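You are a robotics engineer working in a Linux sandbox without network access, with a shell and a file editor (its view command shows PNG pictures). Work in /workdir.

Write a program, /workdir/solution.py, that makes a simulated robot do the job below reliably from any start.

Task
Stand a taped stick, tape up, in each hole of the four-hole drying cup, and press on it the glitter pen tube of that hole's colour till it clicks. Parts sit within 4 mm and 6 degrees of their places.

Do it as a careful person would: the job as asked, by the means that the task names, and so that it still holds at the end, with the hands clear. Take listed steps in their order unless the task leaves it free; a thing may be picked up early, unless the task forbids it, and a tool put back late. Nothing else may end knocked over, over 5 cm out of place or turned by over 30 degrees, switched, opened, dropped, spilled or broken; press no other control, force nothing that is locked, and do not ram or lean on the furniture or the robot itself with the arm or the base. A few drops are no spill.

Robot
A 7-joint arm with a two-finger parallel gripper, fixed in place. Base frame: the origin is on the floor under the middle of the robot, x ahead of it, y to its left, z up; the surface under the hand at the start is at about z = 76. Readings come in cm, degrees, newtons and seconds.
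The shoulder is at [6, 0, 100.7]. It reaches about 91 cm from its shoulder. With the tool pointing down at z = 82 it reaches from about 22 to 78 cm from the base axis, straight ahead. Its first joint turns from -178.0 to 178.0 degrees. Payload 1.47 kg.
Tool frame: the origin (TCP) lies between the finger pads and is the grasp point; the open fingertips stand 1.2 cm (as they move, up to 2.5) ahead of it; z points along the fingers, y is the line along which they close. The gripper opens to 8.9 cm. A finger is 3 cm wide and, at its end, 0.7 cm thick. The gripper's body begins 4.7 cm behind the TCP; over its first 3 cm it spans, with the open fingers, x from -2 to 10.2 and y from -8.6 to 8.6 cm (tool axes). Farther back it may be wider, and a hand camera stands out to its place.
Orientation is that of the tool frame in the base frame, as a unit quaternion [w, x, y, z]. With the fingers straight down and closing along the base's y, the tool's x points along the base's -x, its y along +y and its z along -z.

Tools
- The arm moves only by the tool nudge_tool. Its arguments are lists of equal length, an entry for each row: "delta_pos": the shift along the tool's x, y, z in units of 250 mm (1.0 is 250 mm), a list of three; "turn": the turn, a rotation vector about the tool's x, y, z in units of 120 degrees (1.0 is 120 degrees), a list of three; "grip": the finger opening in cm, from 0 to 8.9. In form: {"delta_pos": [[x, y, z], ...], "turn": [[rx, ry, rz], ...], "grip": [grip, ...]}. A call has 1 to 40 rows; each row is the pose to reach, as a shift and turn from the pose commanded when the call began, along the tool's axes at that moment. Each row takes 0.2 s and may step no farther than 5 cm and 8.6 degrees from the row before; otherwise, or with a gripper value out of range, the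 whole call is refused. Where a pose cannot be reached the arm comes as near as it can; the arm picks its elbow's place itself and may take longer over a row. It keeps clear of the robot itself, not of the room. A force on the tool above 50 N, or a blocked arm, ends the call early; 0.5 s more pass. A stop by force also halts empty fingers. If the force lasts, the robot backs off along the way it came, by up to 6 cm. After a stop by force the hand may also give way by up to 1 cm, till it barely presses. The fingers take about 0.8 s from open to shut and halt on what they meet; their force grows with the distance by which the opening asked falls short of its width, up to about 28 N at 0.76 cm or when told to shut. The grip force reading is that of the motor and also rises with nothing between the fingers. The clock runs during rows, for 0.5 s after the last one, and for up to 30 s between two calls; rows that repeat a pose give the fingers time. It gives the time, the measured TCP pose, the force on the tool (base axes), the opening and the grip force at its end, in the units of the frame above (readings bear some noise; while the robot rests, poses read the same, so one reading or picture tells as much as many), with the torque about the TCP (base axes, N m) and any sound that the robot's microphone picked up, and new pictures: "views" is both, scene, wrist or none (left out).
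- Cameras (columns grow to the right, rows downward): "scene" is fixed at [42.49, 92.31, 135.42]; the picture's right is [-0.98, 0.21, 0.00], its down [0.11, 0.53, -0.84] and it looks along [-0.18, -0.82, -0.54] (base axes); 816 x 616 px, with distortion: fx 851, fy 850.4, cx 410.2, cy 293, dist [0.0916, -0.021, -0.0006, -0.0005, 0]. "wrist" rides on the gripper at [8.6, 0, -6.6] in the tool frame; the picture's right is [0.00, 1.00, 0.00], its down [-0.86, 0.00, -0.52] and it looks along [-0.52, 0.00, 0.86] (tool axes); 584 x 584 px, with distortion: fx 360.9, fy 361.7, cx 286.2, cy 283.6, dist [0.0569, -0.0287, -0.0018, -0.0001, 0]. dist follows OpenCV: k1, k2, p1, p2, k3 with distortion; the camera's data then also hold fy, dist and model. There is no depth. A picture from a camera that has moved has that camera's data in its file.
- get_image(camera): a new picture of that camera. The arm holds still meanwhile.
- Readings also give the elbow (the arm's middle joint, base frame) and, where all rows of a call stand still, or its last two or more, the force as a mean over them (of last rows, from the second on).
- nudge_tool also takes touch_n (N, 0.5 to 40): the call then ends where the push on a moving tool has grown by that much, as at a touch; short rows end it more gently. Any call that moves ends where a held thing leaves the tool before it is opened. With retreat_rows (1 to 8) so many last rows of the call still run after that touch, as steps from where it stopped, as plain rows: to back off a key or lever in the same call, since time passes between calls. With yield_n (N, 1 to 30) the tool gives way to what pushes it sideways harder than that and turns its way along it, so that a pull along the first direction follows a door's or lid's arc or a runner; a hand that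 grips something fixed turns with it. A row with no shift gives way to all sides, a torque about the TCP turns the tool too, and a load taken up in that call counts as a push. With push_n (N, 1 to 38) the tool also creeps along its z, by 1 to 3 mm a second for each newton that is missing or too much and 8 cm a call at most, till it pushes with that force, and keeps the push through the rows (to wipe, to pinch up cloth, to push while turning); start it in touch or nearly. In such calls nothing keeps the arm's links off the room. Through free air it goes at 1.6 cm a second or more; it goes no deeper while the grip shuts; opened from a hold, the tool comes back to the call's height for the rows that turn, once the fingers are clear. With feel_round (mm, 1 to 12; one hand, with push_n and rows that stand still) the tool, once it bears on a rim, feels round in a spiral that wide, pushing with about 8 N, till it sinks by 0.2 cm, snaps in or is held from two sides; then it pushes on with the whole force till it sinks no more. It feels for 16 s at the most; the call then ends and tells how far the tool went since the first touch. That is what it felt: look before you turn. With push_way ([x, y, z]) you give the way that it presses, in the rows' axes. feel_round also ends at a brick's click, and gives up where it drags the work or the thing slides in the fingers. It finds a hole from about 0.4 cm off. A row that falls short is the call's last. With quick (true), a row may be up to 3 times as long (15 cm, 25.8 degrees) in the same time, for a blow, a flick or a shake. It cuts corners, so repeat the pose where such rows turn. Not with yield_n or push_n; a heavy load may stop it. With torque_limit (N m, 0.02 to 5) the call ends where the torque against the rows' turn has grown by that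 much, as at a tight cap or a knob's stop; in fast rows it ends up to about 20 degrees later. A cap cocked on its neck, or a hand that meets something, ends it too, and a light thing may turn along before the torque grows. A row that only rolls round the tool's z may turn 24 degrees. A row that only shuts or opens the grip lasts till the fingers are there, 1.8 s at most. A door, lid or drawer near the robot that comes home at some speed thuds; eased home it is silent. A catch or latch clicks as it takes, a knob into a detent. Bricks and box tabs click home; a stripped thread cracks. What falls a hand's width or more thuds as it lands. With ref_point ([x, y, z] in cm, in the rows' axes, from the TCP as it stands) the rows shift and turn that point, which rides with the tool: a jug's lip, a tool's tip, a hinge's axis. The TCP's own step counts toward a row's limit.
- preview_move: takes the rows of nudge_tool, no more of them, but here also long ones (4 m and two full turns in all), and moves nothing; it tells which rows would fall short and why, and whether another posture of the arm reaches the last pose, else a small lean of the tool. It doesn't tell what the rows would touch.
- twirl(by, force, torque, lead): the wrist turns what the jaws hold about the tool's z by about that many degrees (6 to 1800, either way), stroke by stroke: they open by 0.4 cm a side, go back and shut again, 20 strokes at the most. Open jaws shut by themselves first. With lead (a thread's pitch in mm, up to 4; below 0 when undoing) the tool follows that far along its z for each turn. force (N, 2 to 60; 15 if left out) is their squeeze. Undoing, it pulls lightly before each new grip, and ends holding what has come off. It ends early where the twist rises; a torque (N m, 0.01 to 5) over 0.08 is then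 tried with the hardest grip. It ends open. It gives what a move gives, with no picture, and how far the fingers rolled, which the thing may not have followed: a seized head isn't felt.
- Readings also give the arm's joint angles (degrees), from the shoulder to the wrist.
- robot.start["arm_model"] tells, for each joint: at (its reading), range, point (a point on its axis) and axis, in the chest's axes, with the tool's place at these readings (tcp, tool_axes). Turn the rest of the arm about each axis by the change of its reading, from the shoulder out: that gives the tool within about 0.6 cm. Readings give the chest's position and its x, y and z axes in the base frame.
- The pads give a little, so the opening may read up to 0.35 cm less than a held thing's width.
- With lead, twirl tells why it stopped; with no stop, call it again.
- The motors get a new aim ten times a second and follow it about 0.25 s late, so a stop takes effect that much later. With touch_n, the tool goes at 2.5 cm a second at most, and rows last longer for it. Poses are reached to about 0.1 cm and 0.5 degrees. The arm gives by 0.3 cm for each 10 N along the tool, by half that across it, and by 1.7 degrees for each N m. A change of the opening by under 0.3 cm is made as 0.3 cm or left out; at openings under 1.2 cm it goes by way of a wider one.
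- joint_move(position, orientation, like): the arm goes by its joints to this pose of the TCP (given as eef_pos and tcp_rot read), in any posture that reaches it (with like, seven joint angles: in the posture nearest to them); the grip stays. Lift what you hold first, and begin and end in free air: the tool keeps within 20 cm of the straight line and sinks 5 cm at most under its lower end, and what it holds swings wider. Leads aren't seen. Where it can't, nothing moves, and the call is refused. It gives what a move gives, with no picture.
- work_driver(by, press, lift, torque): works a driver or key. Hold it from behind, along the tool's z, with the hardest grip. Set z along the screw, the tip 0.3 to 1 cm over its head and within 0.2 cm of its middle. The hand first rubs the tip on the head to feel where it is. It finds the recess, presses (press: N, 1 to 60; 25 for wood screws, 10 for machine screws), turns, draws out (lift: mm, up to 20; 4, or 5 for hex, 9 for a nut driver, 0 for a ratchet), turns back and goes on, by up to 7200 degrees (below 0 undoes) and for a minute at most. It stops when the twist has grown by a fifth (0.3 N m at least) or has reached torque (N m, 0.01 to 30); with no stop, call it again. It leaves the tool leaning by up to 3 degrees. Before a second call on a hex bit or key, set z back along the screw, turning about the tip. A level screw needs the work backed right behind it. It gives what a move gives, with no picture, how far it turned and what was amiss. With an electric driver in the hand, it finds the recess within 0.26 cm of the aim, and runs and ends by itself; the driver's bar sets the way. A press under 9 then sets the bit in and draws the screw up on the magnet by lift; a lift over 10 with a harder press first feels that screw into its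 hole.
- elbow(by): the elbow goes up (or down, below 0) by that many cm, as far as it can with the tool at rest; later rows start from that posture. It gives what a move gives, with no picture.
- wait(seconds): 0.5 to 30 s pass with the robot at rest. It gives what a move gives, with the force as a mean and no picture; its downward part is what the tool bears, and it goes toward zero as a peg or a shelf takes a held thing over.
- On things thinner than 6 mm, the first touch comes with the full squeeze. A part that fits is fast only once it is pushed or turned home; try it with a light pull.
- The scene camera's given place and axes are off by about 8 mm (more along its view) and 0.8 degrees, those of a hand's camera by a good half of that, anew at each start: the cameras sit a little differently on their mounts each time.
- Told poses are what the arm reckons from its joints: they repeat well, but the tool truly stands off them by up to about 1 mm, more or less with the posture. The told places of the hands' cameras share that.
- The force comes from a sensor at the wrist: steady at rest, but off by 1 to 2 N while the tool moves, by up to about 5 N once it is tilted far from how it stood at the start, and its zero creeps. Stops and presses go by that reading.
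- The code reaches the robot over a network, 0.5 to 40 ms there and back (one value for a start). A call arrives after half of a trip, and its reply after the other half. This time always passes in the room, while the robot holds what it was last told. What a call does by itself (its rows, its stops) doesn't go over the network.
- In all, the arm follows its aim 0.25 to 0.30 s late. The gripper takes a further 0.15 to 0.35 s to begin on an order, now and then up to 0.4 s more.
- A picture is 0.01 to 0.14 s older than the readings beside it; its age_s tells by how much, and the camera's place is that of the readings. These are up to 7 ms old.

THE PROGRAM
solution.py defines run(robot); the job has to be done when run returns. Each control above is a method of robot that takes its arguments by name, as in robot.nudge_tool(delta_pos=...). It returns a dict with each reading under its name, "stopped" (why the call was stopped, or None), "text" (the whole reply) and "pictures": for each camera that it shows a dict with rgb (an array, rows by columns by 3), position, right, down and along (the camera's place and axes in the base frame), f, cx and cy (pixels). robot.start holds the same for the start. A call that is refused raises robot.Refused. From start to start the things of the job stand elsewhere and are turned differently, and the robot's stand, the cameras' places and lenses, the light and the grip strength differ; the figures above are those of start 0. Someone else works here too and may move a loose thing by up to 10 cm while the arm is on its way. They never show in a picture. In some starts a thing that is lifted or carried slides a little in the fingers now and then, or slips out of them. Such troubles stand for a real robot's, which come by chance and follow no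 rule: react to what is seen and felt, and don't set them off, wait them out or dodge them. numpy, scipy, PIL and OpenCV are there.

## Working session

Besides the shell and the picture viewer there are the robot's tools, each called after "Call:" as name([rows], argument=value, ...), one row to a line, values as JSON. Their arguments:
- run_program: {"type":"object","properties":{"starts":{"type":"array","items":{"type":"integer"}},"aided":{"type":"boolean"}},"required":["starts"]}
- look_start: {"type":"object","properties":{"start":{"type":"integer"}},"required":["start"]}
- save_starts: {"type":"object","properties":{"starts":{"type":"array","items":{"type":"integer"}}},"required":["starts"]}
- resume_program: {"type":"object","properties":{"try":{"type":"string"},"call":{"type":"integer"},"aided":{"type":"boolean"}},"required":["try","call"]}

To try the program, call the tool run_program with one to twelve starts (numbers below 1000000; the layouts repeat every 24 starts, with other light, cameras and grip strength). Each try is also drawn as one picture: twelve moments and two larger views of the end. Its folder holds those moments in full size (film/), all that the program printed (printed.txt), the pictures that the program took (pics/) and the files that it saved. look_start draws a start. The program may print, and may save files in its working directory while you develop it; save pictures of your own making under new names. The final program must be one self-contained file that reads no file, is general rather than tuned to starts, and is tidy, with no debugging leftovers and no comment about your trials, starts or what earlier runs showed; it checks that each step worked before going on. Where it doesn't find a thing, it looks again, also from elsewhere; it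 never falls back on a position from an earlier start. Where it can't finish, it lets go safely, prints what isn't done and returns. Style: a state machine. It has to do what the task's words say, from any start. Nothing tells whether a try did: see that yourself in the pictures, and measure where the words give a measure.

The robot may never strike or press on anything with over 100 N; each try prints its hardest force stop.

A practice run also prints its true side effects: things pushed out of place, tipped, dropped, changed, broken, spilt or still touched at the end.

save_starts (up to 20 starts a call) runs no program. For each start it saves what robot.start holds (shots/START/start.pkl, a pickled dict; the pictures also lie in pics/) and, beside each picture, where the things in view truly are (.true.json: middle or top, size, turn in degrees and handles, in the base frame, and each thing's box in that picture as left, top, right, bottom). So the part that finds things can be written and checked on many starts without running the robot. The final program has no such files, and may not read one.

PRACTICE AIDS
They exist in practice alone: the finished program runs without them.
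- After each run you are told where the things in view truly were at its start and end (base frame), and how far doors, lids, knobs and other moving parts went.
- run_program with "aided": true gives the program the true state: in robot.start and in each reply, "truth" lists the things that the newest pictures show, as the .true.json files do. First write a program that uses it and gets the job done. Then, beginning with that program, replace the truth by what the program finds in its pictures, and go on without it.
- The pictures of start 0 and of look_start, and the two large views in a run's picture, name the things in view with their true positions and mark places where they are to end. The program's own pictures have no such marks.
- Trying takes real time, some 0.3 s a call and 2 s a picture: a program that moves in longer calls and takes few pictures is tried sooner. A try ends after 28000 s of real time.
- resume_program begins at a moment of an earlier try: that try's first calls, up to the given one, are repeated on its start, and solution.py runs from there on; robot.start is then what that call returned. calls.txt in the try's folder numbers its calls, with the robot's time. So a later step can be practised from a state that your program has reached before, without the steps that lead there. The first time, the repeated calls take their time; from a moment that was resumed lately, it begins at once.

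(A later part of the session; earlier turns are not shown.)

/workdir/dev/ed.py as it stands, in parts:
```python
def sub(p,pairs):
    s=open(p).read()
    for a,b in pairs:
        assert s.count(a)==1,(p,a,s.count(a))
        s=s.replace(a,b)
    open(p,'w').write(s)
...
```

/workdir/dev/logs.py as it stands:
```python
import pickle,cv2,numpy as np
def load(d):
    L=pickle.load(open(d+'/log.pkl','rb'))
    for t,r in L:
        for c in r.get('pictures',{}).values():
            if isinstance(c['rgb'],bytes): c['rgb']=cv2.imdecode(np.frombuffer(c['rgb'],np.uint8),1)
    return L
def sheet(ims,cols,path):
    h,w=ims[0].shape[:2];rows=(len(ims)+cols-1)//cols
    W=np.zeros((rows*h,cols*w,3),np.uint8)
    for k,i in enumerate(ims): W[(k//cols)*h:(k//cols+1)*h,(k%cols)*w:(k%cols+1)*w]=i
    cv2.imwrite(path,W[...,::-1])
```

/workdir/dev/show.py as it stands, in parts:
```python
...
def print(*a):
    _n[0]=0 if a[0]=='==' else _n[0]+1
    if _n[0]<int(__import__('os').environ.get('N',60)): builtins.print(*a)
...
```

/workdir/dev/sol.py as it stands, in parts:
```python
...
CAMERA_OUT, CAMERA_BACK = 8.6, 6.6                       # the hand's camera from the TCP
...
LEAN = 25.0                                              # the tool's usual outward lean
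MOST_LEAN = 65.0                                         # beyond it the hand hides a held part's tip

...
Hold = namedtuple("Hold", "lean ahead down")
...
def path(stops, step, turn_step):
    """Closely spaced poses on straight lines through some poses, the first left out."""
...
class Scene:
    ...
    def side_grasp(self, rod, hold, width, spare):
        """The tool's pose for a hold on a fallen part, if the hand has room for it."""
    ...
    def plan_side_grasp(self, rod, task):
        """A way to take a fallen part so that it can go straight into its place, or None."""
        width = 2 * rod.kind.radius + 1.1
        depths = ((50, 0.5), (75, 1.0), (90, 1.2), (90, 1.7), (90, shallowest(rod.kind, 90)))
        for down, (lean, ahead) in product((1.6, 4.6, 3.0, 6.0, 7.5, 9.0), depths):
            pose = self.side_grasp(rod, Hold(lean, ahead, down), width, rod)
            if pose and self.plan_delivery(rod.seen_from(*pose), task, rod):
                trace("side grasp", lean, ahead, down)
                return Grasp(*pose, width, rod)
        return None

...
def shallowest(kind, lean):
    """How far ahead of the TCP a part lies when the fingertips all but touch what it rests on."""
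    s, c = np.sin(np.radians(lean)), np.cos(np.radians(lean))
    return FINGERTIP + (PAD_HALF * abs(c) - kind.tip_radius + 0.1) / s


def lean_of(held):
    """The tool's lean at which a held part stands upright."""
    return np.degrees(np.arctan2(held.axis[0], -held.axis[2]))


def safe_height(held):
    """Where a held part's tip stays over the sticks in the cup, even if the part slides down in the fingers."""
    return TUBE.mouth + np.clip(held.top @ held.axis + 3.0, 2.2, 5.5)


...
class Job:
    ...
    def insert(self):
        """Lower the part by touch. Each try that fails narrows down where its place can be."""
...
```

```bash
cd /workdir && sed -n 1,260p src/e_job.py
```

```text
# ---------------------------------------------------------------- the job

class State(Enum):
    FIND_CUP = auto()
    CALIBRATE = auto()
    SURVEY = auto()
    TAKE_STOCK = auto()
    SEARCH = auto()
    NEXT_PART = auto()
    PICK = auto()
    PICK_FALLEN = auto()
    CARRY = auto()
    GAUGE = auto()
    INSERT = auto()
    PRESS = auto()
    RELEASE = auto()
    RECOVER = auto()
    PUT_DOWN = auto()
    VERIFY = auto()
    GIVE_UP = auto()
    DONE = auto()


class Probe(Enum):
    HOME = auto()       # the part went in
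    RIM = auto()        # it landed on an edge
    BESIDE = auto()     # it met nothing


class Job:
    """The state machine. Each state is a method that returns the next state or raises Trouble."""

    def __init__(self, robot):
        self.robot, self.arm, self.scene = robot, Arm(robot), Scene()
        self.task = self.rod = None     # the task in hand, and its part
        self.put_at = None              # a place where that part can be set down, and the tool's axes there
        self.lowest = None              # how far down its tip can be brought
        self.gauged = False             # whether its length under the fingers has just been measured
        self.first_views = self.views = None
        self.fruitless = 0              # searches in a row that found nothing
        self.passed_over = []           # parts that the hand has no room to take for now
        self.lost = 0                   # parts given up as gone
        self.setbacks = Counter()       # by task
        self.presses = Counter()        # by task
        self.clicked = set()

    def run(self):
        state = State.FIND_CUP
        while state is not State.DONE:
            trace("STATE", state.name, self.task and (self.task[0].name, self.task[1]))
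            try:
                state = getattr(self, state.name.lower())()
            except (Trouble, self.robot.Refused) as trouble:
                print(f"{state.name}: {trouble}")
                trace("TROUBLE", trouble)
                self.setbacks[self.task] += 1
                hopeless = self.setbacks[self.task] > MOST_SETBACKS + 3
                state = State.DONE if state is State.GIVE_UP else State.GIVE_UP if hopeless else State.RECOVER
        self.report()

    def report(self):
        undone = [f"{task.kind.name} of the {task.colour} hole" for task in TASKS if task not in self.scene.placed]
        print("Not done: " + ", ".join(undone) if undone else "All four sticks stand in the cup, each with its tube on.")
        for task in self.scene.placed:
            if task.kind is TUBE and task not in self.clicked:
                print(f"The {task.colour} tube was pressed hard, but no click was heard.")

    # ------------------------------------------------------------ moving and looking

    def travel(self, pos, rot):
        """Rise, cross and come down to a pose, by the lowest route that is clear of the things."""
        arm = self.arm
        arm.lift_elbow()
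        wound = -arm.reply["joint angles"][6]
        roll = twist(pos, rot) - wound - wrap(twist(arm.pos, arm.rot) - wound)
        floor, aside = max(pos[2], arm.pos[2]), heading(bearing(pos - arm.pos) + 90)
        heights = [floor] + [z for z in TABLE + np.array([12.0, 20.0, 28.0, 35.0, 45.0]) if z > floor]
        gap = partial(self.scene.clearance, width=arm.reply["width"], held=arm.held)
        for z, detour in product(heights, (0, 12, -12)):
            ascent, descent = column(arm.pos, arm.rot, z), column(pos, rot, z)[::-1]
            crossing = [ascent[-1], descent[0]]
            if detour or abs(roll) > 120:
                middle = level((arm.pos + pos) / 2 + detour * aside, z)
                halfway = frame(azimuth_of(middle) + twist(arm.pos, arm.rot) + roll / 2)
                crossing.insert(1, (pulled_in(middle, halfway), halfway))
            legs = ((ascent, min(gap([(arm.pos, arm.rot)]) - 0.2, 0.1)), (crossing, 1.0), (descent, 0.1))
            if all(gap(path(stops, 1.5, 5.0)) > least for stops, least in legs):
                for stops, _ in legs:
                    arm.follow(stops)
                return
        raise Trouble("there is no clear way for the hand")

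    def look_from(self, pos, rot):
        self.travel(pulled_in(pos, rot), rot)
        return self.arm.look()

    def look_round(self, shift=0):
        """Pictures of the whole work place from six stations, all moved round the robot by an angle."""
        self.arm.untangle()
        self.arm.rise(OVERHEAD)
        self.arm.move(grip=WIDE_OPEN)
        centre, views = level(self.scene.cup, 0), []
        for swing, back, lean in ((0, 2, 20), (22, 5, 25), (22, 18, 42), (0, 18, 42), (-22, 18, 42), (-22, 5, 25)):
            azimuth, radius = azimuth_of(centre) + swing + shift, max(flat_distance(centre, SHOULDER) - back, 36)
            views.append(self.look_from(level(SHOULDER + radius * heading(azimuth), OVERHEAD), frame(azimuth, lean)))
        return views

    def look_at_cup(self, swings=(0, 35, -35)):
        """Slanting pictures of the cup, which show from the side what stands in it."""
        centre = level(self.scene.cup, OVERHEAD)
        self.arm.untangle()
        return [self.look_from(centre - 14 * heading(azimuth), frame(azimuth, 42))
                for azimuth in azimuth_of(centre) + np.array(swings)]

    def look_across(self, spot, azimuth):
        """A slanting picture of a spot, from the side that an azimuth names and as low as the things allow."""
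        rot = frame(azimuth, 0)
        for z in np.arange(spot[2] + 8, OVERHEAD + 4, 4.0):
            pos = pulled_in(level(spot, z) + (0.85 * (z + CAMERA_BACK - spot[2]) - CAMERA_OUT) * heading(azimuth), rot)
            if self.scene.clearance([(pos + rise * UP, rot) for rise in range(0, 30, 3)], WIDE_OPEN) > 1.5:
                break
        return self.look_from(pos, rot)

    def cup_in_place(self, view):
        """Check the cup in a view that shows its rings, and follow it if it stands a little off."""
        rings = holes_of(self.scene.cup)[:, None] + RING_RADIUS * heading(np.arange(0, 360, 45.0))
        shown = view.sees(view.project(rings)).mean()
        fit = fit_cup(view, self.scene.cup)
        trace("cup", fit.cup - self.scene.cup, fit.share, shown)
        if fit.share > 0.6:
            self.scene.cup = fit.cup
        return shown < 0.4 or fit.share > 0.3 * shown

    # ------------------------------------------------------------ finding things

    def find_cup(self):
        """Look where the cup was, or where the fixed camera suggests, then sweep round till it shows."""
        arm, scene = self.arm, self.scene
        height = OVERHEAD + (9 if arm.held else 1)
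        arm.rise(height)
        if not arm.held:
            arm.move(grip=WIDE_OPEN)
        hints = [scene.cup] if scene.cup is not None else cup_candidates(View(self.robot.start, "scene", Optics()), SHOULDER, 85)
        spots = [level(hint, 0) - 10 * heading(azimuth_of(level(hint, 0))) for hint in hints[:1]]
        spots += [SHOULDER + 48 * heading(azimuth_of(arm.pos) + a) for a in (0, -30, -60, -90, 30, 60)]
        for spot in spots:
            view = self.look_from(level(spot, height), frame(azimuth_of(spot)))
            fit = detect_cup(view, view.pos, 45)
            trace("find cup", fit.cup, fit.share)
            if fit.share > 0.5:
                scene.cup, scene.hole_number = fit.cup, ring_order([view], fit.cup)
                return State.CALIBRATE if self.first_views is None else State.CARRY if arm.held else State.SURVEY
        raise Trouble("the drying cup was not found")

    def calibrate(self):
        """Look at the cup from many sides to learn how the camera sits on the hand and sees colours."""
        scene, optics = self.scene, self.arm.optics
        centre, views = level(scene.cup, 0), []
        for swing, back, height, lean in ((0, 10, 38, 25), (55, 4, 28, 25), (0, 10, 28, 40),
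                                          (-55, 4, 28, 25), (0, 1, 33, 15)):
            azimuth = azimuth_of(centre) + swing
            views.append(self.look_from(level(centre - back * heading(azimuth), TABLE + height), frame(azimuth, lean)))
        self.views = self.look_round()
        found = [(view, detect_cup(view, centre, 20)) for view in views + self.views]
        found = [(view, fit) for view, fit in found if fit.share > 0.6]
        mount, cup, misfit = calibrate(*zip(*found)) if len(found) >= 8 else (None, None, np.inf)
        trace("mount", mount, cup, misfit, len(found))
        if misfit > 0.2:
            raise Trouble("the pictures of the cup do not agree")
        first = found[0][0]
        optics.mount, optics.black = mount, np.percentile(first.rgb, 0.5, (0, 1))
        lid = first.project(level(cup, LID) + heading(np.arange(0, 360, 15.0)))
        optics.white = np.median(sample(first.rgb, lid), 0)
        for view in views + self.views:
            view.apply(optics)
        scene.cup, scene.hole_number = cup, ring_order([view for view, _ in found], cup)
        return State.TAKE_STOCK

    def survey(self):
        self.views = self.look_round((0, 11, -11)[(self.fruitless + self.setbacks[self.task] // 2) % 3])
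        return State.TAKE_STOCK if self.cup_in_place(self.views[0]) else State.FIND_CUP

    def take_stock(self):
        """Find the blocks and the parts that stand in them."""
        scene, views = self.scene, self.views
        (stick_block, sticks), (tube_block, tubes) = (find_stock(views, kind, scene.cup) for kind in (STICK, TUBE))
        scene.blocks.update({kind: block for kind, block in ((STICK, stick_block), (TUBE, tube_block)) if block})
        tubes = name_colours(tubes, {colour: hue for colour, hue in scene.hues.items() if (TUBE, colour) not in scene.placed})
        scene.hues.update({rod.colour: rod.hue for rod in tubes})
        scene.loose = sticks + tubes
        if self.first_views is None:
            self.first_views = views
            for view in views:
                view.allow_for(scene.loose, scene.cup)
        trace("loose", *[(rod.colour, rod.top, round(float(rod.hue))) for rod in scene.loose])
        return State.SEARCH

    def search(self):
        """Find the parts that are neither in stock nor done; failing that, survey again from elsewhere."""
        scene = self.scene
        cup_views = self.look_at_cup() if scene.missing() else []
        for rod in scene.missing():
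            if not self.find_in_cup(cup_views, rod):
                self.find_on_table(rod)
        if len(scene.missing()) > self.lost and self.fruitless < 2:
            self.fruitless += 1
            return State.SURVEY
        self.fruitless, self.lost = 0, len(scene.missing())
        return State.NEXT_PART

    def find_in_cup(self, views, rod):
        """A stick that has dropped into a hole is done; a tube that has dropped onto a stick is still loose."""
        scene = self.scene
        for task in self.open_tasks(rod.kind):
            there = rod.at(scene.home(task).top)
            known = any(flat_distance(there.top, other.top) < 1 for other in scene.loose)
            if not known and seen_standing(views, there, 0.4):
                if rod.kind is STICK or task in self.clicked:
                    scene.placed.add(task)
                else:
                    scene.loose.append(there)
                return True
        return False

    def find_on_table(self, rod):
        scene = self.scene
        for view in self.views:
            view.allow_for(scene.rods(), scene.cup)
        rod, score = find_fallen(self.first_views, self.views, rod, scene.cup, scene.props())
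        trace("fallen", rod.tip, rod.top, score)
        if score < 0.55:
            return
        rod, score = fit_rod(self.views, rod, 1.0)
        trace("outline", score)
        if score < 0.3:
            return
        if rod.upright:
            rod = rod.at(level(rod.middle, scene.ground(rod.middle) + rod.kind.length))
            rod = fit_standing(self.views, rod, 0.6)
        trace("fitted", rod.tip, rod.top)
        hue = bearing(colour_at(self.views, rod.points()))
        likeness = min((other for other in scene.missing() if other.kind is rod.kind), key=lambda other: abs(wrap(other.hue - hue)))
        scene.loose.append(likeness.at(rod.top, rod.axis))

    # ------------------------------------------------------------ one part

    def open_tasks(self, kind):
        placed = self.scene.placed
        return [task for task in TASKS if task.kind is kind and task not in placed
                and (kind is STICK or (STICK, task.colour) in placed)]

    def next_part(self):
        """Sticks first, then tubes; the holes away from the robot and the stock first, so that none is in the way."""
        scene, centre = self.scene, level(self.scene.cup, 0)
        for kind in (STICK, TUBE):
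            stock = scene.blocks[kind].centre if kind in scene.blocks else SHOULDER
            away = heading(bearing(centre - stock)) + 2 * heading(azimuth_of(centre))
            options = [(task, rod) for task in self.open_tasks(kind) if self.setbacks[task] <= MOST_SETBACKS
                       for rod in scene.loose if rod.colour == scene.home(task).colour and rod not in self.passed_over]
            if options:
```

```bash
cd /workdir && sed -n 261,520p src/e_job.py
```

```text
                self.task, self.rod = min(options, key=lambda option: (
                    self.setbacks[option[0]] // 3, -scene.hole(option[0].colour) @ away,
                    not option[1].upright, flat_distance(option[1].top, scene.cup)))
                return State.PICK if self.rod.upright else State.PICK_FALLEN
        self.task = None
        return State.VERIFY

    def pick(self):
        """Look twice at a standing part, take it by its upper end and draw it out."""
        arm, rod = self.arm, self.rod
        arm.move(grip=2 * rod.kind.radius + 1.7)
        plan = self.scene.plan_top_grasp(rod, self.task, arm.grip)
        if not plan:
            return self.pass_over()
        hold, azimuth = plan
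        for (back, above), reach in zip(PICK_LOOKS, (0.9, 0.4)):
            view = self.look_from(rod.top - back * heading(azimuth) + above * UP, frame(azimuth))
            rod = seen_standing([view], rod, reach)
            if not rod:
                raise Trouble("the part is not where it was")
        goal = rod.grasp(hold, azimuth)[0]
        arm.reach(level(goal, rod.top[2] + 3.5))
        if not arm.move(arm.pos + goal - arm.measured, step=1.0, touch_n=5):
            raise Trouble("the fingers met something")
        self.close_on(rod)
        if rod.kind is TUBE and np.linalg.norm(rod.top - self.scene.home(self.task).top) < 0.8:
            return State.PRESS
        arm.reach(arm.pos + 4.5 * UP, step=1.0)
        return State.CARRY

    def pick_fallen(self):
        """Look at a lying or leaning part from all round, and pinch it with the fingertips."""
        arm, scene = self.arm, self.scene
        rod = self.examine(self.rod)
        scene.loose[scene.loose.index(self.rod)] = self.rod = rod
        places = scene.handy_places(bare_places(self.views, rod, scene.cup), rod)
        direct = scene.plan_side_grasp(rod, self.task)
        grasp = direct or scene.plan_fetch(rod, places)
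        if not grasp:
            return self.pass_over()
        goal, rot, forward = grasp.pos, grasp.rot, grasp.rot[:, 2]
        arm.move(grip=grasp.width)
        self.travel(goal - SIDE_APPROACH * forward, rot)
        arm.reach(goal - 2.5 * forward, step=1.5)
        touched = not arm.move(arm.pos + goal + 0.5 * forward - arm.measured, step=0.25, touch_n=4)
        trace("touched", touched, (goal - arm.measured) @ forward)
        if touched and (goal - arm.measured) @ forward > 1.2:
            raise Trouble("the fingers met something")
        self.close_on(grasp.rod)
        arm.reach(arm.pos + 4.5 * UP, step=1.0)
        self.put_at = scene.plan_lay_down(grasp, places, rod) or self.put_at
        return State.CARRY if direct else State.PUT_DOWN

    def examine(self, rod):
        """A fallen part as it shows from near by, from both ends and both sides."""
        scene, out = self.scene, azimuth_of(rod.middle)
        self.arm.move(grip=WIDE_OPEN)
        swings = np.clip(wrap(bearing(rod.axis) - out + 90.0 * np.arange(4)), -150, 150)
        spots = [rod.top, rod.middle, rod.tip, rod.middle]
        views = [self.look_across(spots[k], out + swings[k]) for k in swings.argsort()]
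        for view in views:
            view.allow_for([other for other in scene.rods() if other is not rod], scene.cup)
        rod, score = fit_rod(views, top_first(views, fit_rod(views, rod, 1.0)[0]), 0.3)
        trace("examined", rod.tip, rod.top, score)
        if score < 0.35:
            raise Trouble("the fallen part does not show from near by")
        return scene.settled(rod)

    def pass_over(self):
        trace("TROUBLE", "passed over", self.rod.tip, self.rod.top)
        self.passed_over.append(self.rod)
        return State.NEXT_PART

    def close_on(self, rod):
        arm = self.arm
        arm.move(grip=0)
        if abs(arm.reply["width"] - 2 * rod.kind.radius) > 0.35:
            raise Trouble("the fingers did not close on the part")
        self.scene.loose.remove(self.rod)
        self.put_at, self.gauged = (rod, arm.rot), False
        arm.hold(rod)
        arm.held.top[1] = arm.held.axis[1] = 0      # the pads centre it

    def carry(self):
        """Bring the part beside the cup, measure it and the cup, and hold it over its place."""
        arm, scene = self.arm, self.scene
        for _ in range(2):
            plan = scene.plan_delivery(arm.held, self.task, favoured=(0, 45, -45)[self.setbacks[self.task] % 3])
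            if not plan:
                return State.PUT_DOWN
            rot, side = frame(plan.azimuth, lean_of(arm.held)), heading(plan.side)
            views = [self.look_from(level(scene.cup, plan.height) + off * side - rot @ arm.held.tip, rot) for off in CUP_LOOKS]
            if not self.cup_in_place(views[-1]):
                return State.FIND_CUP
            if lean_of(arm.held) > MOST_LEAN:
                break
            seen = fit_held(views, arm.held_now(), arm.measured, arm.rot)
            shift = np.linalg.norm(seen.tip - arm.held_now().tip)
            if shift > 0.4 and not self.gauged:
                print("The part has shifted in the fingers.")
                return State.GAUGE
            arm.hold(seen)
            if shift < 1.0:
                break
        self.lowest, rot = plan.lowest, frame(plan.azimuth, lean_of(arm.held))
        above = level(scene.hole(self.task.colour), plan.height) - rot @ arm.held.tip
        arm.reach(above + LAST_LEG * side, rot)
        arm.reach(above)
        return State.INSERT if self.cup_in_place(arm.look()) else State.FIND_CUP

    def gauge(self):
        """Touch the held part's tip on the bare table, for the camera cannot tell a slide from a swing."""
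        arm, self.gauged = self.arm, True
        pose = self.scene.plan_gauge(arm.held, bare_places(self.views, arm.held_now(), self.scene.cup))
        if pose:
            pos, rot = pose
            self.travel(pos + 7.5 * UP, rot)
            if not arm.move(pos - UP, step=0.4, touch_n=3):
                rod = arm.held_now()
                trace("gauged", rod.tip[2] - TABLE, arm.reply["contact_force"])
                arm.hold(rod.moved((TABLE - rod.tip[2]) * UP))
            arm.reach(arm.pos + 4.5 * UP, step=1.0)
        return State.CARRY

    def insert(self):
        """Lower the part by touch. Each try that fails narrows down where its place can be."""
        kind, self.gauged = self.task.kind, False
        errors = grid((0, 0), 1.2, 0.06, 0).reshape(-1, 3)
        belief = (1 + (errors ** 2).sum(1) / AIM_ERROR ** 2) ** -2
        distances = flat_distance(errors[:, None], errors)
        caught = np.clip(1.5 - distances / CATCH, 0, 1)
        for _ in range(min(1 + 6 * self.setbacks[self.task], 16)):
            k = (caught @ belief).argmax()
            outcome = self.probe(self.scene.hole(self.task.colour) + errors[k])
            trace("probe", errors[k], outcome, self.arm.reply["contact_force"])
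            if outcome is Probe.HOME:
                return State.PRESS if kind is TUBE else State.RELEASE
            belief *= 1 - caught[k]
            if kind is TUBE:
                apart = np.clip((distances[k] - TUBE.radius - STICK.radius) / 0.3 + 0.7, 0.02, 0.98)
                belief *= apart if outcome is Probe.BESIDE else 1 - apart
        raise Trouble("the part did not go in")

    def probe(self, aim):
        """Lower the held part's tip at one spot, and lift it again unless it goes home."""
        arm, kind = self.arm, self.task.kind
        seat = kind.mouth - kind.depth

        def lower(z, step, force):
            drop = arm.held_now().tip[2] - z
            return drop < 0.2 or arm.move(arm.pos - drop * UP, step=step, touch_n=force)

        arm.move(arm.pos + level(aim - arm.held_now().tip, 0))
        free = (lower(kind.mouth + 1.2, 0.5, 4) and lower(kind.mouth - 1.0, 0.25, 4)
                and lower(self.lowest if self.lowest > seat else seat - 1.3, 0.5, 5))
        short = arm.held_now().tip[2] - kind.mouth
        trace("inserted", not free, short + kind.depth, arm.reply["contact_force"])
        if kind is TUBE and arm.heard_click:
            return Probe.HOME
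        if short > 1.0:
            raise Trouble("the part has slid down in the fingers")
        if short > -kind.depth / 2 and not free:
            arm.move(level(arm.pos, arm.pos[2] + 0.6 + max(-short, 0)))
            return Probe.RIM
        if not free or self.lowest > seat or kind is STICK:
            return Probe.HOME
        arm.move(arm.pos + (1.5 - short) * UP, step=1.0)
        return Probe.BESIDE

    def press(self):
        """Push the tube down in small steps till it clicks."""
        arm, start = self.arm, self.arm.pos
        for _ in range(8):
            if arm.heard_click or arm.push > 24:
                break
            arm.move(arm.pos - 0.35 * UP, rest=2)
        trace("pressed", arm.heard_click, arm.push)
        if arm.heard_click:
            self.clicked.add(self.task)
        elif arm.push < 7:
            raise Trouble("the tube met nothing firm")
        self.presses[self.task] += 1
        arm.move(level(start, min(start[2], arm.measured[2] + 0.1)))
        return State.RELEASE

    def release(self):
        """Let go, lift the hand off along the part, and see that it stands in its place."""
        arm, scene = self.arm, self.scene
        top, home = arm.held_now().top, scene.home(self.task)
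        arm.let_go()
        arm.reach(level(arm.pos, max(top[2], home.top[2]) + 3.5), step=2.0)
        scene.placed.add(self.task)
        self.passed_over.clear()
        stands = seen_standing(self.look_at_cup([0]), home, 0.4) or seen_standing(self.look_at_cup(), home, 0.4)
        if not stands or self.task not in self.clicked and 0 < self.presses[self.task] < MOST_PRESSES:
            scene.placed.remove(self.task)
            raise Trouble("no click was heard" if stands else "the part does not stand in its place")
        return State.NEXT_PART

    # ------------------------------------------------------------ setbacks and the end

    def recover(self):
        """Free the hand, then measure a held part for another try, or take stock anew."""
        arm = self.arm
        if arm.held:
            arm.rise(arm.pos[2] + TUBE.mouth + 7.5 - arm.held_now().tip[2])
            arm.untangle()
            if self.setbacks[self.task] > MOST_SETBACKS:
                return State.PUT_DOWN
            return State.CARRY if self.gauged or lean_of(arm.held) > MOST_LEAN else State.GAUGE
        if arm.grip < arm.reply["width"] - 0.2:
            arm.let_go()
        arm.untangle()
        arm.rise(OVERHEAD)
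        if self.task is None and self.setbacks[None] > MOST_SETBACKS:
            return State.DONE
        return State.FIND_CUP if self.first_views is None else State.SURVEY

    def put_down(self):
        """Set the held part down, where it was taken or in a better place, to take it anew."""
        arm, (place, rot) = self.arm, self.put_at
        rot = rot @ turn((0, 1, 0), lean_of(arm.held) - lean_of(place.moved(rot=rot.T)))
        pos = place.tip - rot @ arm.held.tip
        self.travel(pos + 4.5 * UP, rot)
        arm.move(pos - 0.3 * UP, step=0.4, touch_n=3)
        arm.let_go()
        arm.reach(arm.pos + 4.0 * UP, step=1.0)
        arm.untangle()
        self.scene.loose.append(place)
        self.setbacks[self.task] += 1
        return State.NEXT_PART

    def verify(self):
        """A last look at the whole; the hand stays up and clear."""
        scene, views = self.scene, self.look_at_cup()
        if not self.cup_in_place(views[0]):
            return State.FIND_CUP
        for colour in RING_HUES:
            tops = [task for task in (Task(TUBE, colour), Task(STICK, colour)) if task in scene.placed][:1]
            if tops and not seen_standing(views, scene.home(tops[0]), 0.5):
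                scene.placed.remove(tops[0])
                raise Trouble(f"the {tops[0].kind.name} of the {colour} hole is no longer in its place")
        return State.DONE

    def give_up(self):
        """Lower a held part till it rests on something, let it go, and take the hand up."""
        arm = self.arm
        if arm.held:
            arm.move(arm.pos + (TABLE - arm.held_now().points()[:, 2].min()) * UP, step=0.5, touch_n=3)
            arm.let_go()
        arm.rise(OVERHEAD)
        return State.DONE


def run(robot):
    Job(robot).run()
```

```bash
cd /workdir && sed -n 118,232p src/b_vision.py; cat dev/build.py; cat dev/show.py
```

```text
def support(masks, points):
    """The mean of (view, mask) pairs at points in space; low where few views show a point."""
    total = count = 0
    for view, mask in masks:
        pixels, seen = view.locate(points)
        total, count = total + seen * sample(mask, pixels), count + seen
    return total / np.maximum(count, 2.8)


def peaks(score, points, count, apart):
    """Indices of the best scores that lie apart from each other."""
    score, found = score.copy(), []
    for _ in range(count):
        found.append(np.unravel_index(score.argmax(), score.shape))
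        score[flat_distance(points, points[found[-1]]) < apart] = -np.inf
    return found


# ---------------------------------------------------------------- finding the cup

def holes_of(cup, circle=HOLE_CIRCLE):
    """The four holes of a cup (x, y, yaw)."""
    return level(cup, LID) + circle * heading(cup[2] + 90.0 * np.arange(4))


def cup_candidates(view, centre, half):
    """Places where a white disc with four darker rings shows, the likeliest first."""
    step, yaws = 0.3, np.arange(0, 90, 10.0)
    points, patch = grid(centre, half, step, LID), grid((0, 0), 5.4, step, LID)
    pixels, whiteness = view.project(points), view.rgb.min(2)
    plan = np.where(view.sees(pixels), sample(whiteness, pixels), np.percentile(whiteness, 10))
    scores = []
    for yaw in yaws:
        model = (flat_distance(patch, np.zeros(2)) < CUP_RADIUS).astype(np.float32)
        model[flat_distance(patch[:, :, None], holes_of((0, 0, yaw))).min(-1) < RING_RADIUS] = -0.5
        scores.append(cv2.matchTemplate(plan.astype(np.float32), cv2.GaussianBlur(model, (0, 0), 0.7),
                                        cv2.TM_CCOEFF_NORMED))
    scores, rim = np.array(scores), len(patch) // 2
    points, best = points[rim:-rim, rim:-rim], scores.max(0)
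    return [np.array([*points[i][:2], yaws[scores[:, i[0], i[1]].argmax()]])
            for i in peaks(best, points, 3, 4.0) if best[i] > 0.4]


def ring_edges(view, holes, reach):
    """Pixels on the outer edges of the rings, and the ring that each belongs to."""
    spokes, radii = heading(np.arange(0, 360, 7.5)), RING_RADIUS + np.arange(-reach - 0.1, reach + 0.101, 0.025)
    pixels = view.project(holes[:, None, None] + spokes[:, None] * radii[:, None])
    whiteness = sample(view.rgb, pixels).min(-1)
    rise = whiteness[..., 8:] - whiteness[..., :-8]
    peak = rise.max(-1)
    weight = np.maximum(rise - peak[..., None] / 2, 0)
    weight *= np.abs(np.arange(rise.shape[-1]) - rise.argmax(-1)[..., None]) < 8
    radius = weight @ radii[4:-4] / np.maximum(weight.sum(-1), 1e-6)
    good = view.sees(pixels).all(-1) & (peak > np.maximum(np.percentile(peak, 85, 1, keepdims=True) / 2, 12))
    return np.nonzero(good)[0], view.project((holes[:, None] + spokes * radius[..., None])[good])


CupFit = namedtuple("CupFit", "cup edges share")


def fit_cup(view, cup, stiffness=(0.02, 0.02, 0.005, 2.0, 1.0)):
    """Fit the rings near a guess. The share is that of all ring edges which were seen and agree."""
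    guess = x = np.array([*cup, HOLE_CIRCLE, RING_RADIUS])
    for reach in (0.45, 0.3, 0.2):
        edges = ring, pixels = ring_edges(view, holes_of(x, x[3]), reach)
        if len(ring) < 12:
            return CupFit(cup, edges, 0.0)
        points = view.on_plane(pixels, LID)
        fit = least_squares(
            lambda x: np.r_[flat_distance(points, holes_of(x, x[3])[ring]) - x[4], (x - guess) * stiffness],
            x, loss="cauchy", f_scale=0.04, x_scale=[1, 1, 20, 1, 1])
        x = fit.x
    return CupFit(x[:3], edges, (np.abs(fit.fun[:-5]) < 0.08).sum() / 192)


def detect_cup(view, centre, half):
    loose = (0, 0, 0, 0.1, 0.1)
    fits = [fit_cup(view, cup, loose) for cup in cup_candidates(view, centre, half)]
    return max(fits, key=lambda fit: fit.share, default=CupFit(None, None, 0.0))


def ring_order(views, cup):
    """For each colour of RING_HUES, the number of the hole that has it."""
    rim = heading(np.arange(0, 360, 15.0))
    hues = np.array([bearing(colour_at(views, hole + rim)) for hole in holes_of(cup)])
    cost = wrap(np.array(list(RING_HUES.values()))[:, None] - hues) ** 2
    return dict(zip(RING_HUES, linear_sum_assignment(cost)[1]))


def calibrate(views, fits):
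    """The camera's offset on its mount and the cup's pose that explain all views, and the worst misfit."""
    def misfits(x):
        for view, fit in zip(views, fits):
            view.place(x[:6])
            ring, pixels = fit.edges
            ring = (ring + int(round((fit.cup[2] - fits[0].cup[2]) / 90))) % 4
            yield flat_distance(view.on_plane(pixels, LID + x[9]), holes_of(x[6:9])[ring]) - x[10]

    x = least_squares(lambda x: np.concatenate([0.3 * x[:6], 2.0 * x[9:10], *misfits(x)]),
                      np.r_[np.zeros(6), fits[0].cup, 0, RING_RADIUS],
                      loss="soft_l1", f_scale=0.05, x_scale=[1] * 8 + [20, 1, 1]).x
    return x[:6], x[6:9], max(np.median(np.abs(errors)) for errors in misfits(x))


# ---------------------------------------------------------------- finding sticks and tubes

def find_blocks(views, centre, z):
    """Wooden rectangles of the blocks' size on a darker ground, the likeliest first."""
    step, yaws = 0.3, np.arange(0, 180, 3.0)
    points, patch = grid(centre, 48, step, z), grid((0, 0), 10.8, step, 0)
    wood = np.clip(plan_view(views, points) @ heading(WOOD_HUE) / 25, 0, 1).astype(np.float32)
    scores = []
    for yaw in yaws:
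        outside = (np.abs(patch @ heading(yaw + np.array([0, 90.0])).T) - BLOCK_HALF).max(-1)
"""build.py dev [hook] | final"""
import sys,glob,re
src=''.join(open(f).read() for f in sorted(glob.glob('/workdir/src/*.py')))
if sys.argv[1]=='dev':
    h=open('/workdir/dev/harness.py').read()
    if len(sys.argv)>2: h=h.replace('#HOOK',open(sys.argv[2]).read())
    open('/workdir/solution.py','w').write(src+h)
else:
    src=''.join(l for l in src.splitlines(True) if not l.strip().startswith('trace('))
    if sys.argv[1]=='final': open('/workdir/solution.py','w').write(src)
open('/workdir/dev/sol.py','w').write(''.join(open(f).read() for f in sorted(glob.glob('/workdir/src/*.py')))+"\nTR=[False]\ndef trace(*a):\n    if TR[0]: print(*a)\n")
import builtins
_n=[0]
def print(*a):
    _n[0]=0 if a[0]=='==' else _n[0]+1
    if _n[0]<int(__import__('os').environ.get('N',60)): builtins.print(*a)
"""show.py rundir... : brief story of runs, with truth beside the fits"""
import sys,re,pickle,numpy as np
np.set_printoptions(precision=2,suppress=True,linewidth=200)
full='-v' in sys.argv
for d in [a for a in sys.argv[1:] if a[0]!='-']:
    print('==',d); L=pickle.load(open(d+'/log.pkl','rb')); task=''; odd=False
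    for l in open(d+'/out.txt'):
        w=l.split()
        if not w or not w[0].isdigit(): print(l.rstrip()[:160]); continue
        k=int(w[0]); l=l.rstrip()
        if w[1]=='STATE':
            task=' '.join(w[3:])
            if w[2]=='PICK_FALLEN': odd=True; print(k,'PICK_FALLEN',task)
            if w[2]=='NEXT_PART': odd=False
            if w[2] in('PUT_DOWN','VERIFY') or (w[2]=='FIND_CUP' and k): print(l)
            continue
        if w[1]=='fallen':
            sc=w[-1]
            if float(sc)<0.3: print(k,'nothing',sc)
            continue
        if w[1]=='outline': sc+='/'+w[-1]; continue
        if w[1]=='fitted' and '-f' not in sys.argv and float(sc[:4])>.8: continue
        if w[1] in('fitted','examined'):
            v=[float(x) for x in re.findall(r'-?\d+\.\d*',l)]; mid=(np.array(v[:3])+v[3:6])/2
            T=[t for n,r in L[max(0,k-12):k+1] for t in r.get('truth',[]) if t['name'] in('taped stick','glitter pen tube')]
            t=min(T[::-1],key=lambda t:np.linalg.norm(t['centre']-mid)); ax=np.array(v[3:6])-v[:3]
            print(k,w[1],mid.round(1),sc if w[1]=='fitted' else w[-1],'| err',mid-t['centre'],'az %.0f tilt %.1f'%(np.degrees(np.arctan2(ax[1],ax[0])),np.degrees(np.arccos(ax[2]/np.linalg.norm(ax)))),'true yaw',t['yaw'],'tilt',t['tilt']); continue
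        if w[1]=='TROUBLE': print(k,'!',l[len(w[0])+9:][:40],task); continue
        if full or w[1] in('ERROR','END') or (w[1]=='EVENT' and 'HOOK' not in l) or (odd and w[1] not in('delivery','cup','standing','slot','loose','bore','outline','untangled','inserted','tip','slots','room')) or (w[1]=='probe' and 'HOME' not in l) or (w[1]=='pressed' and 'False' in l): print(l[:150])
    print(open(d+'/printed.txt').read().strip().split('\n')[-1])
    P=[r for n,r in L if 'wrist' in r.get('pictures',{})][-6:]
    T={tuple(t['centre']) for r in P for t in r.get('truth',[]) if t['name']=='glitter pen tube'}
    builtins.print('   tubes at end z:',sorted(c[2] for c in T))
```

```bash
cd /workdir && N=60 python dev/show.py runs/025_start83 | cut -c1-170; python -m pyflakes --version 2>&1 | head -1; python -m flake8 --version 2>&1 | head -1; cat dev/harness.py
```

```text
== runs/025_start83
72 ! the part slipped out of the fingers ('stick', 'red')
149 PICK_FALLEN ('stick', 'orange')
164 examined [38.6 55.1 88.1] 0.62 | err [0.02 0.36 1.49] az 91 tilt 19.5 true yaw -3.0 tilt 19
164 side grasp 50 0.50 1.60
169 touched False -0.56
179 gauged 1.30 [-0.2, 1.6, 2.1]
196 probe [0. 0. 0.] Probe.RIM [-0.2, 1.1, 0.9]
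196 ! the part did not go in ('stick', 'orange')
200 gauged -0.39 [-0.1, 1.2, 2.0]
213 probe [0. 0. 0.] Probe.RIM [-0.3, 1.3, 1.0]
216 probe [-0.24  0.    0.  ] Probe.RIM [-0.5, 1.2, 0.9]
219 probe [0.24 0.   0.  ] Probe.RIM [-0.3, 1.7, 1.0]
222 probe [ 0.  -0.3  0. ] Probe.RIM [-0.5, 1.7, 1.5]
225 probe [0.  0.3 0. ] Probe.RIM [-0.1, 1.3, 1.1]
228 probe [-0.3 -0.3  0. ] Probe.RIM [0.0, 1.3, 1.2]
231 probe [-0.3  0.3  0. ] Probe.RIM [-0.2, 1.5, 1.0]
231 ! the part did not go in ('stick', 'orange')
236 EVENT stopped in row 5: the held thing left the tool; the commanded pose is now the measured one [] [38.52, 37.28, 95.87]
236 ! the part slipped out of the fingers ('stick', 'orange')
237 EVENT None ['heard: thud'] [33.58, 31.57, 119.88]
237 untangle [ 45.4 -10.6  -0.1 152.9 -17.   -7.7  14.5]
258 nothing 0.19
296 nothing 0.00
396 STATE VERIFY None
401 END clock 674.80 cpu 38.61
Not done: stick of the orange hole, tube of the orange hole
   tubes at end z: [84.8, 98.7, 98.7, 98.7, 98.7, 107.2, 107.2]
python3.13: No module named pyflakes
python3.13: No module named flake8


# ======== development harness ========
import pickle as _pickle, traceback as _tb, time as _time
np.set_printoptions(precision=2, suppress=True, linewidth=200)
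_out = open('out.txt', 'w'); _log = []
def _fmt(a):
    if isinstance(a, (float, np.floating)): return '%.2f' % a
    return str(a).replace('np.float64', '').replace('np.float32', '').replace('array', '')
def trace(*a):
    _out.write('%d ' % (len(_log) - 1) + ' '.join(_fmt(x) for x in a) + '\n'); _out.flush()
class _Spy:
    def __init__(s, robot):
        s._r = robot; s.start = robot.start; s.Refused = robot.Refused; s._note('start', {}, robot.start)
    def _note(s, name, kw, r):
        c = dict(r); c['pictures'] = {k: dict(p, rgb=cv2.imencode('.png', p['rgb'])[1].tobytes()) for k, p in r.get('pictures', {}).items()}
        c['_kw'] = {k: v for k, v in kw.items() if k not in ('delta_pos', 'turn', 'grip')}
        _log.append((name, c))
        h = [l for l in r['text'].split('\n') if l.startswith('heard')]
        if (r.get('stopped') and 'touch_n' not in kw) or (h and 'snap' not in h[0]): trace('EVENT', r.get('stopped'), h, r.get('eef_pos'))
    def __getattr__(s, name):
        def call(**kw):
            _before(s, name, kw)
            r = getattr(s._r, name)(**kw); s._note(name, kw, r); return r
        return call
def _before(spy, name, kw): pass
def _make(spy): return Job(spy)
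#HOOK
def run(robot):
    global _job
    spy = _Spy(robot); t0 = _time.process_time()
    try:
        _job = _make(spy); _job.run()
    except Exception as e:
        trace('ERROR', _tb.format_exc()); print('ERROR', repr(e))
    finally:
        trace('END clock', _log[-1][1].get('clock'), 'cpu', _time.process_time() - t0)
        _pickle.dump(_log, open('log.pkl', 'wb'))
```

```bash
cd /workdir && awk '$1>=164 && $1<=237' runs/025_start83/out.txt | cut -c1-150 | grep -v "delivery\|inserted" | head -50; python - <<'E'
import pickle,numpy as np
L=pickle.load(open('/workdir/runs/025_start83/log.pkl','rb'))
for k in range(165,237):
    n,r=L[k]
    if 'wrist' in r.get('pictures',{}):
        print(k,r['eef_pos'],r['width'],[(t['centre'],t['tilt'],t['yaw']) for t in r.get('truth',[]) if t['name']=='taped stick' and t['centre'][2]>90], [(t['name'],t['centre']) for t in r.get('truth',[]) if 'cup' in t['name']])
E
```

```text
164 examined [38.68 52.3  80.31] [38.56 57.82 95.86] 0.62
164 side grasp 50 0.50 1.60
169 touched False -0.56
171 STATE CARRY ('stick', 'orange')
176 cup [ 0.04  0.01 -0.14] 0.53 0.59
176 tip [-1.22 -0.39] 0.69
176 tip [-1.1  -0.03] 0.59
176 STATE GAUGE ('stick', 'orange')
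179 gauged 1.30 [-0.2, 1.6, 2.1]
180 STATE CARRY ('stick', 'orange')
185 cup [ 0.04 -0.02 -0.08] 0.31 0.34
185 tip [-1.34  0.24] 0.89
185 tip [0.22 0.06] 0.43
189 cup [ 0.04 -0.02 -0.11] 0.47 0.56
189 tip [ 1.82 -0.03] 0.62
189 tip [-2.1  0. ] 0.57
192 cup [0. 0. 0.] 0.00 0.12
192 STATE INSERT ('stick', 'orange')
196 probe [0. 0. 0.] Probe.RIM [-0.2, 1.1, 0.9]
196 TROUBLE the part did not go in
196 STATE RECOVER ('stick', 'orange')
197 STATE GAUGE ('stick', 'orange')
200 gauged -0.39 [-0.1, 1.2, 2.0]
201 STATE CARRY ('stick', 'orange')
206 cup [ 0.03 -0.02 -0.18] 0.55 0.66
206 tip [ 2.1  -0.03] 0.57
206 tip [-2.1  0. ] 0.52
209 cup [ 0.08 -0.01 -0.36] 0.08 0.12
209 STATE INSERT ('stick', 'orange')
213 probe [0. 0. 0.] Probe.RIM [-0.3, 1.3, 1.0]
216 probe [-0.24  0.    0.  ] Probe.RIM [-0.5, 1.2, 0.9]
219 probe [0.24 0.   0.  ] Probe.RIM [-0.3, 1.7, 1.0]
222 probe [ 0.  -0.3  0. ] Probe.RIM [-0.5, 1.7, 1.5]
225 probe [0.  0.3 0. ] Probe.RIM [-0.1, 1.3, 1.1]
228 probe [-0.3 -0.3  0. ] Probe.RIM [0.0, 1.3, 1.2]
231 probe [-0.3  0.3  0. ] Probe.RIM [-0.2, 1.5, 1.0]
231 TROUBLE the part did not go in
231 STATE RECOVER ('stick', 'orange')
232 STATE GAUGE ('stick', 'orange')
236 EVENT stopped in row 5: the held thing left the tool; the commanded pose is now the measured one [] [38.52, 37.28, 95.87]
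236 TROUBLE the part slipped out of the fingers
236 STATE RECOVER ('stick', 'orange')
237 EVENT None ['heard: thud'] [33.58, 31.57, 119.88]
237 untangle [ 45.4 -10.6  -0.1 152.9 -17.   -7.7  14.5]
174 [38.86, 49.2, 114.12] 0.69 [([38.9, 49.2, 106.3], 1, -62.0)] [('four-hole drying cup', [46.2, 39.6, 81.6])]
176 [40.97, 46.42, 114.1] 0.69 [([41.0, 46.5, 106.2], 1, -62.0)] [('four-hole drying cup', [46.2, 39.6, 81.6])]
183 [39.0, 49.15, 114.13] 0.69 [([39.0, 49.2, 106.3], 0, -48.0)] [('four-hole drying cup', [46.2, 39.6, 81.6])]
185 [41.08, 46.35, 114.16] 0.69 [([41.0, 46.4, 106.3], 0, -48.0)] [('four-hole drying cup', [46.2, 39.6, 81.6])]
187 [38.77, 49.33, 114.21] 0.69 [([38.3, 48.9, 106.4], 4, -48.0)] [('four-hole drying cup', [46.2, 39.6, 81.6])]
189 [40.92, 46.59, 114.18] 0.69 [([40.5, 46.2, 106.4], 4, -48.0)] [('four-hole drying cup', [46.2, 39.6, 81.6])]
192 [43.21, 40.35, 114.43] 0.69 [([42.7, 39.9, 106.6], 5, -48.0)] [('four-hole drying cup', [46.2, 39.6, 81.6])]
204 [38.75, 49.36, 114.18] 0.69 [([38.2, 48.8, 106.3], 6, -48.0)] [('four-hole drying cup', [46.2, 39.6, 81.6])]
206 [40.85, 46.64, 114.18] 0.69 [([40.3, 46.0, 106.4], 6, -48.0)] [('four-hole drying cup', [46.2, 39.6, 81.6])]
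209 [43.2, 40.37, 114.53] 0.69 [([42.6, 39.8, 106.7], 6, -48.0)] [('four-hole drying cup', [46.2, 39.6, 81.6])]
```

```bash
cd /workdir && cat dev/rec.py | head -40; python - <<'E'
import pickle,numpy as np,cv2
L=pickle.load(open('/workdir/runs/025_start83/log.pkl','rb'))
ims=[]
for k in (174,176,183,185,187,189):
    p=L[k][1]['pictures']['wrist']; im=cv2.imdecode(np.frombuffer(p['rgb'],np.uint8),1)[...,::-1]
    ims.append(im[250:,160:420])
cv2.imwrite('/workdir/tmp/v83.png',np.hstack(ims))
E
```

```text
import sys,re,glob; sys.path.insert(0,'/workdir/dev')
import sol; from sol import *
from logs import load,sheet
np.set_printoptions(precision=2,suppress=True,linewidth=200)
nums=lambda l:[float(x) for x in re.findall(r'-?\d+\.\d*',l)]
class Rec:
    def __init__(s,d):
        s.d=d; s.L=L=load(d); s.lines=[l.split() for l in open(d+'/out.txt') if l[:1].isdigit()]
        s.surveys=[int(l[0]) for l in s.lines if l[1]=='loose']
        m=nums(' '.join([l for l in s.lines if l[1]=='mount'][0][2:])); s.optics=o=Optics()
        V=s.views(s.surveys[0],11); F=[detect_cup(v,m[6:8],20) for v in V]
        o.mount,s.cup,s.misfit=calibrate(*zip(*[(v,f) for v,f in zip(V,F) if f.share>.6])); v=V[0]
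        o.black=np.percentile(v.rgb,.5,(0,1)); o.white=np.median(sample(v.rgb,v.project(level(s.cup,LID)+heading(np.arange(0,360,15.)))),0)
    def pics(s,k,n): return [j for j in range(k+1) if 'wrist' in s.L[j][1]['pictures']][-n:]
    def views(s,k,n=6): return [View(s.L[j][1],'wrist',s.optics) for j in s.pics(k,n)]
    def truth(s,k,name,n=6):
        T=[]
        for j in s.pics(k,n)[::-1]:
            for t in s.L[j][1]['truth']:
                if t['name']==name and not any(np.linalg.norm(np.subtract(t['centre'],u['centre']))<.5 for u in T): T.append(t)
        return T
```

View /workdir/tmp/v83.png

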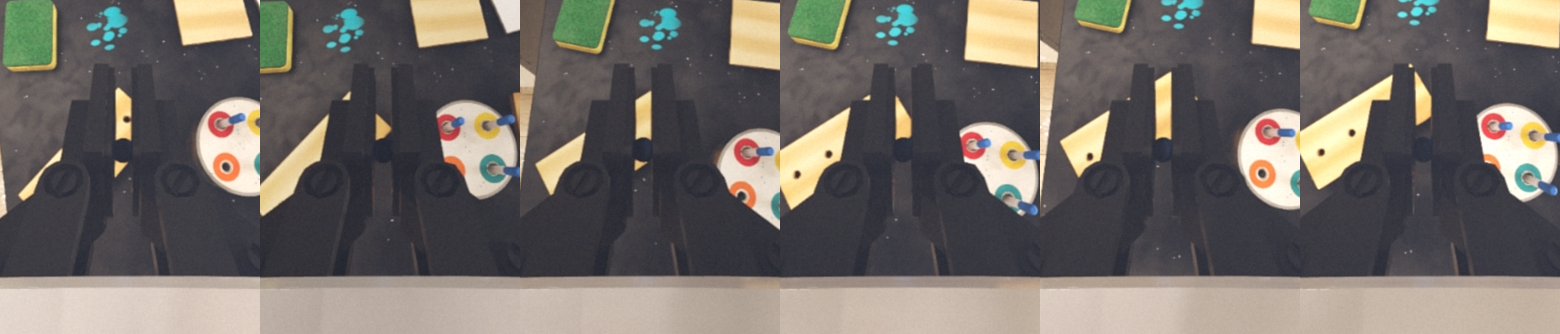

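```bash
cd /workdir && cat dev/ed.py && cp -r src src_bak_025 && python - <<'E'
import sys; sys.path.insert(0,'dev')
from ed import *
sub(A,"MOST_LEAN = 65.0                                         # beyond it the hand hides a held part's tip",
      "MOST_LEAN = 65.0                                         # beyond it a held part's tip is not measured")
sub(D,'''        depths = ((50, 0.5), (75, 1.0), (90, 1.2), (90, 1.7), (90, shallowest(rod.kind, 90)))
        for down, (lean, ahead) in product((1.6, 4.6, 3.0, 6.0, 7.5, 9.0), depths):
            pose = self.side_grasp(rod, Hold(lean, ahead, down), width, rod)
''','''        depths = ((30, 0.2), (50, 0.5), (75, 1.0), (90, 1.2), (90, 1.7), (90, shallowest(rod.kind, 90)))
        for down, (lean, ahead) in product((1.6, 4.6, 3.0, 6.0, 7.5, 9.0), depths):
            top_clears_palm = down * np.cos(np.radians(lean)) - ahead < 3.5
            pose = top_clears_palm and self.side_grasp(rod, Hold(lean, ahead, down), width, rod)
''')
sub(D,'''def safe_height(held):''','''def tip_shows(held):
    """Whether the hand's camera sees a held part's tip, which the hand or the part's own top may hide."""
    off_axis = np.cross(held.top - [CAMERA_OUT, 0, -CAMERA_BACK], held.axis)
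    return lean_of(held) <= MOST_LEAN and np.linalg.norm(off_axis) > 1.8


def safe_height(held):''')
sub(J,'''            if lean_of(arm.held) > MOST_LEAN:
                break
''','''            if not tip_shows(arm.held):
                break
''')
E
python dev/build.py none; awk 'length>120{print FILENAME": "FNR": "length}' src/*.py
```

```text
def sub(p,pairs):
    s=open(p).read()
    for a,b in pairs:
        assert s.count(a)==1,(p,a,s.count(a))
        s=s.replace(a,b)
    open(p,'w').write(s)
def between(p,a,b):
    s=open(p).read(); i=s.index(a); return s[i:s.index(b,i)]
A,B,C,D,J=['/workdir/src/'+n for n in('a_base.py','b_vision.py','c_arm.py','d_scene.py','e_job.py')]
src/b_vision.py: 106: 125
src/b_vision.py: 403: 121
src/b_vision.py: 420: 122
src/b_vision.py: 454: 126
src/b_vision.py: 485: 126
src/d_scene.py: 95: 121
src/d_scene.py: 97: 126
src/d_scene.py: 176: 121
src/e_job.py: 63: 121
src/e_job.py: 143: 129
src/e_job.py: 188: 126
src/e_job.py: 242: 132
src/e_job.py: 352: 127Traceback (most recent call last):
  File "<stdin>", line 3, in <module>
TypeError: sub() takes 2 positional arguments but 3 were given
```

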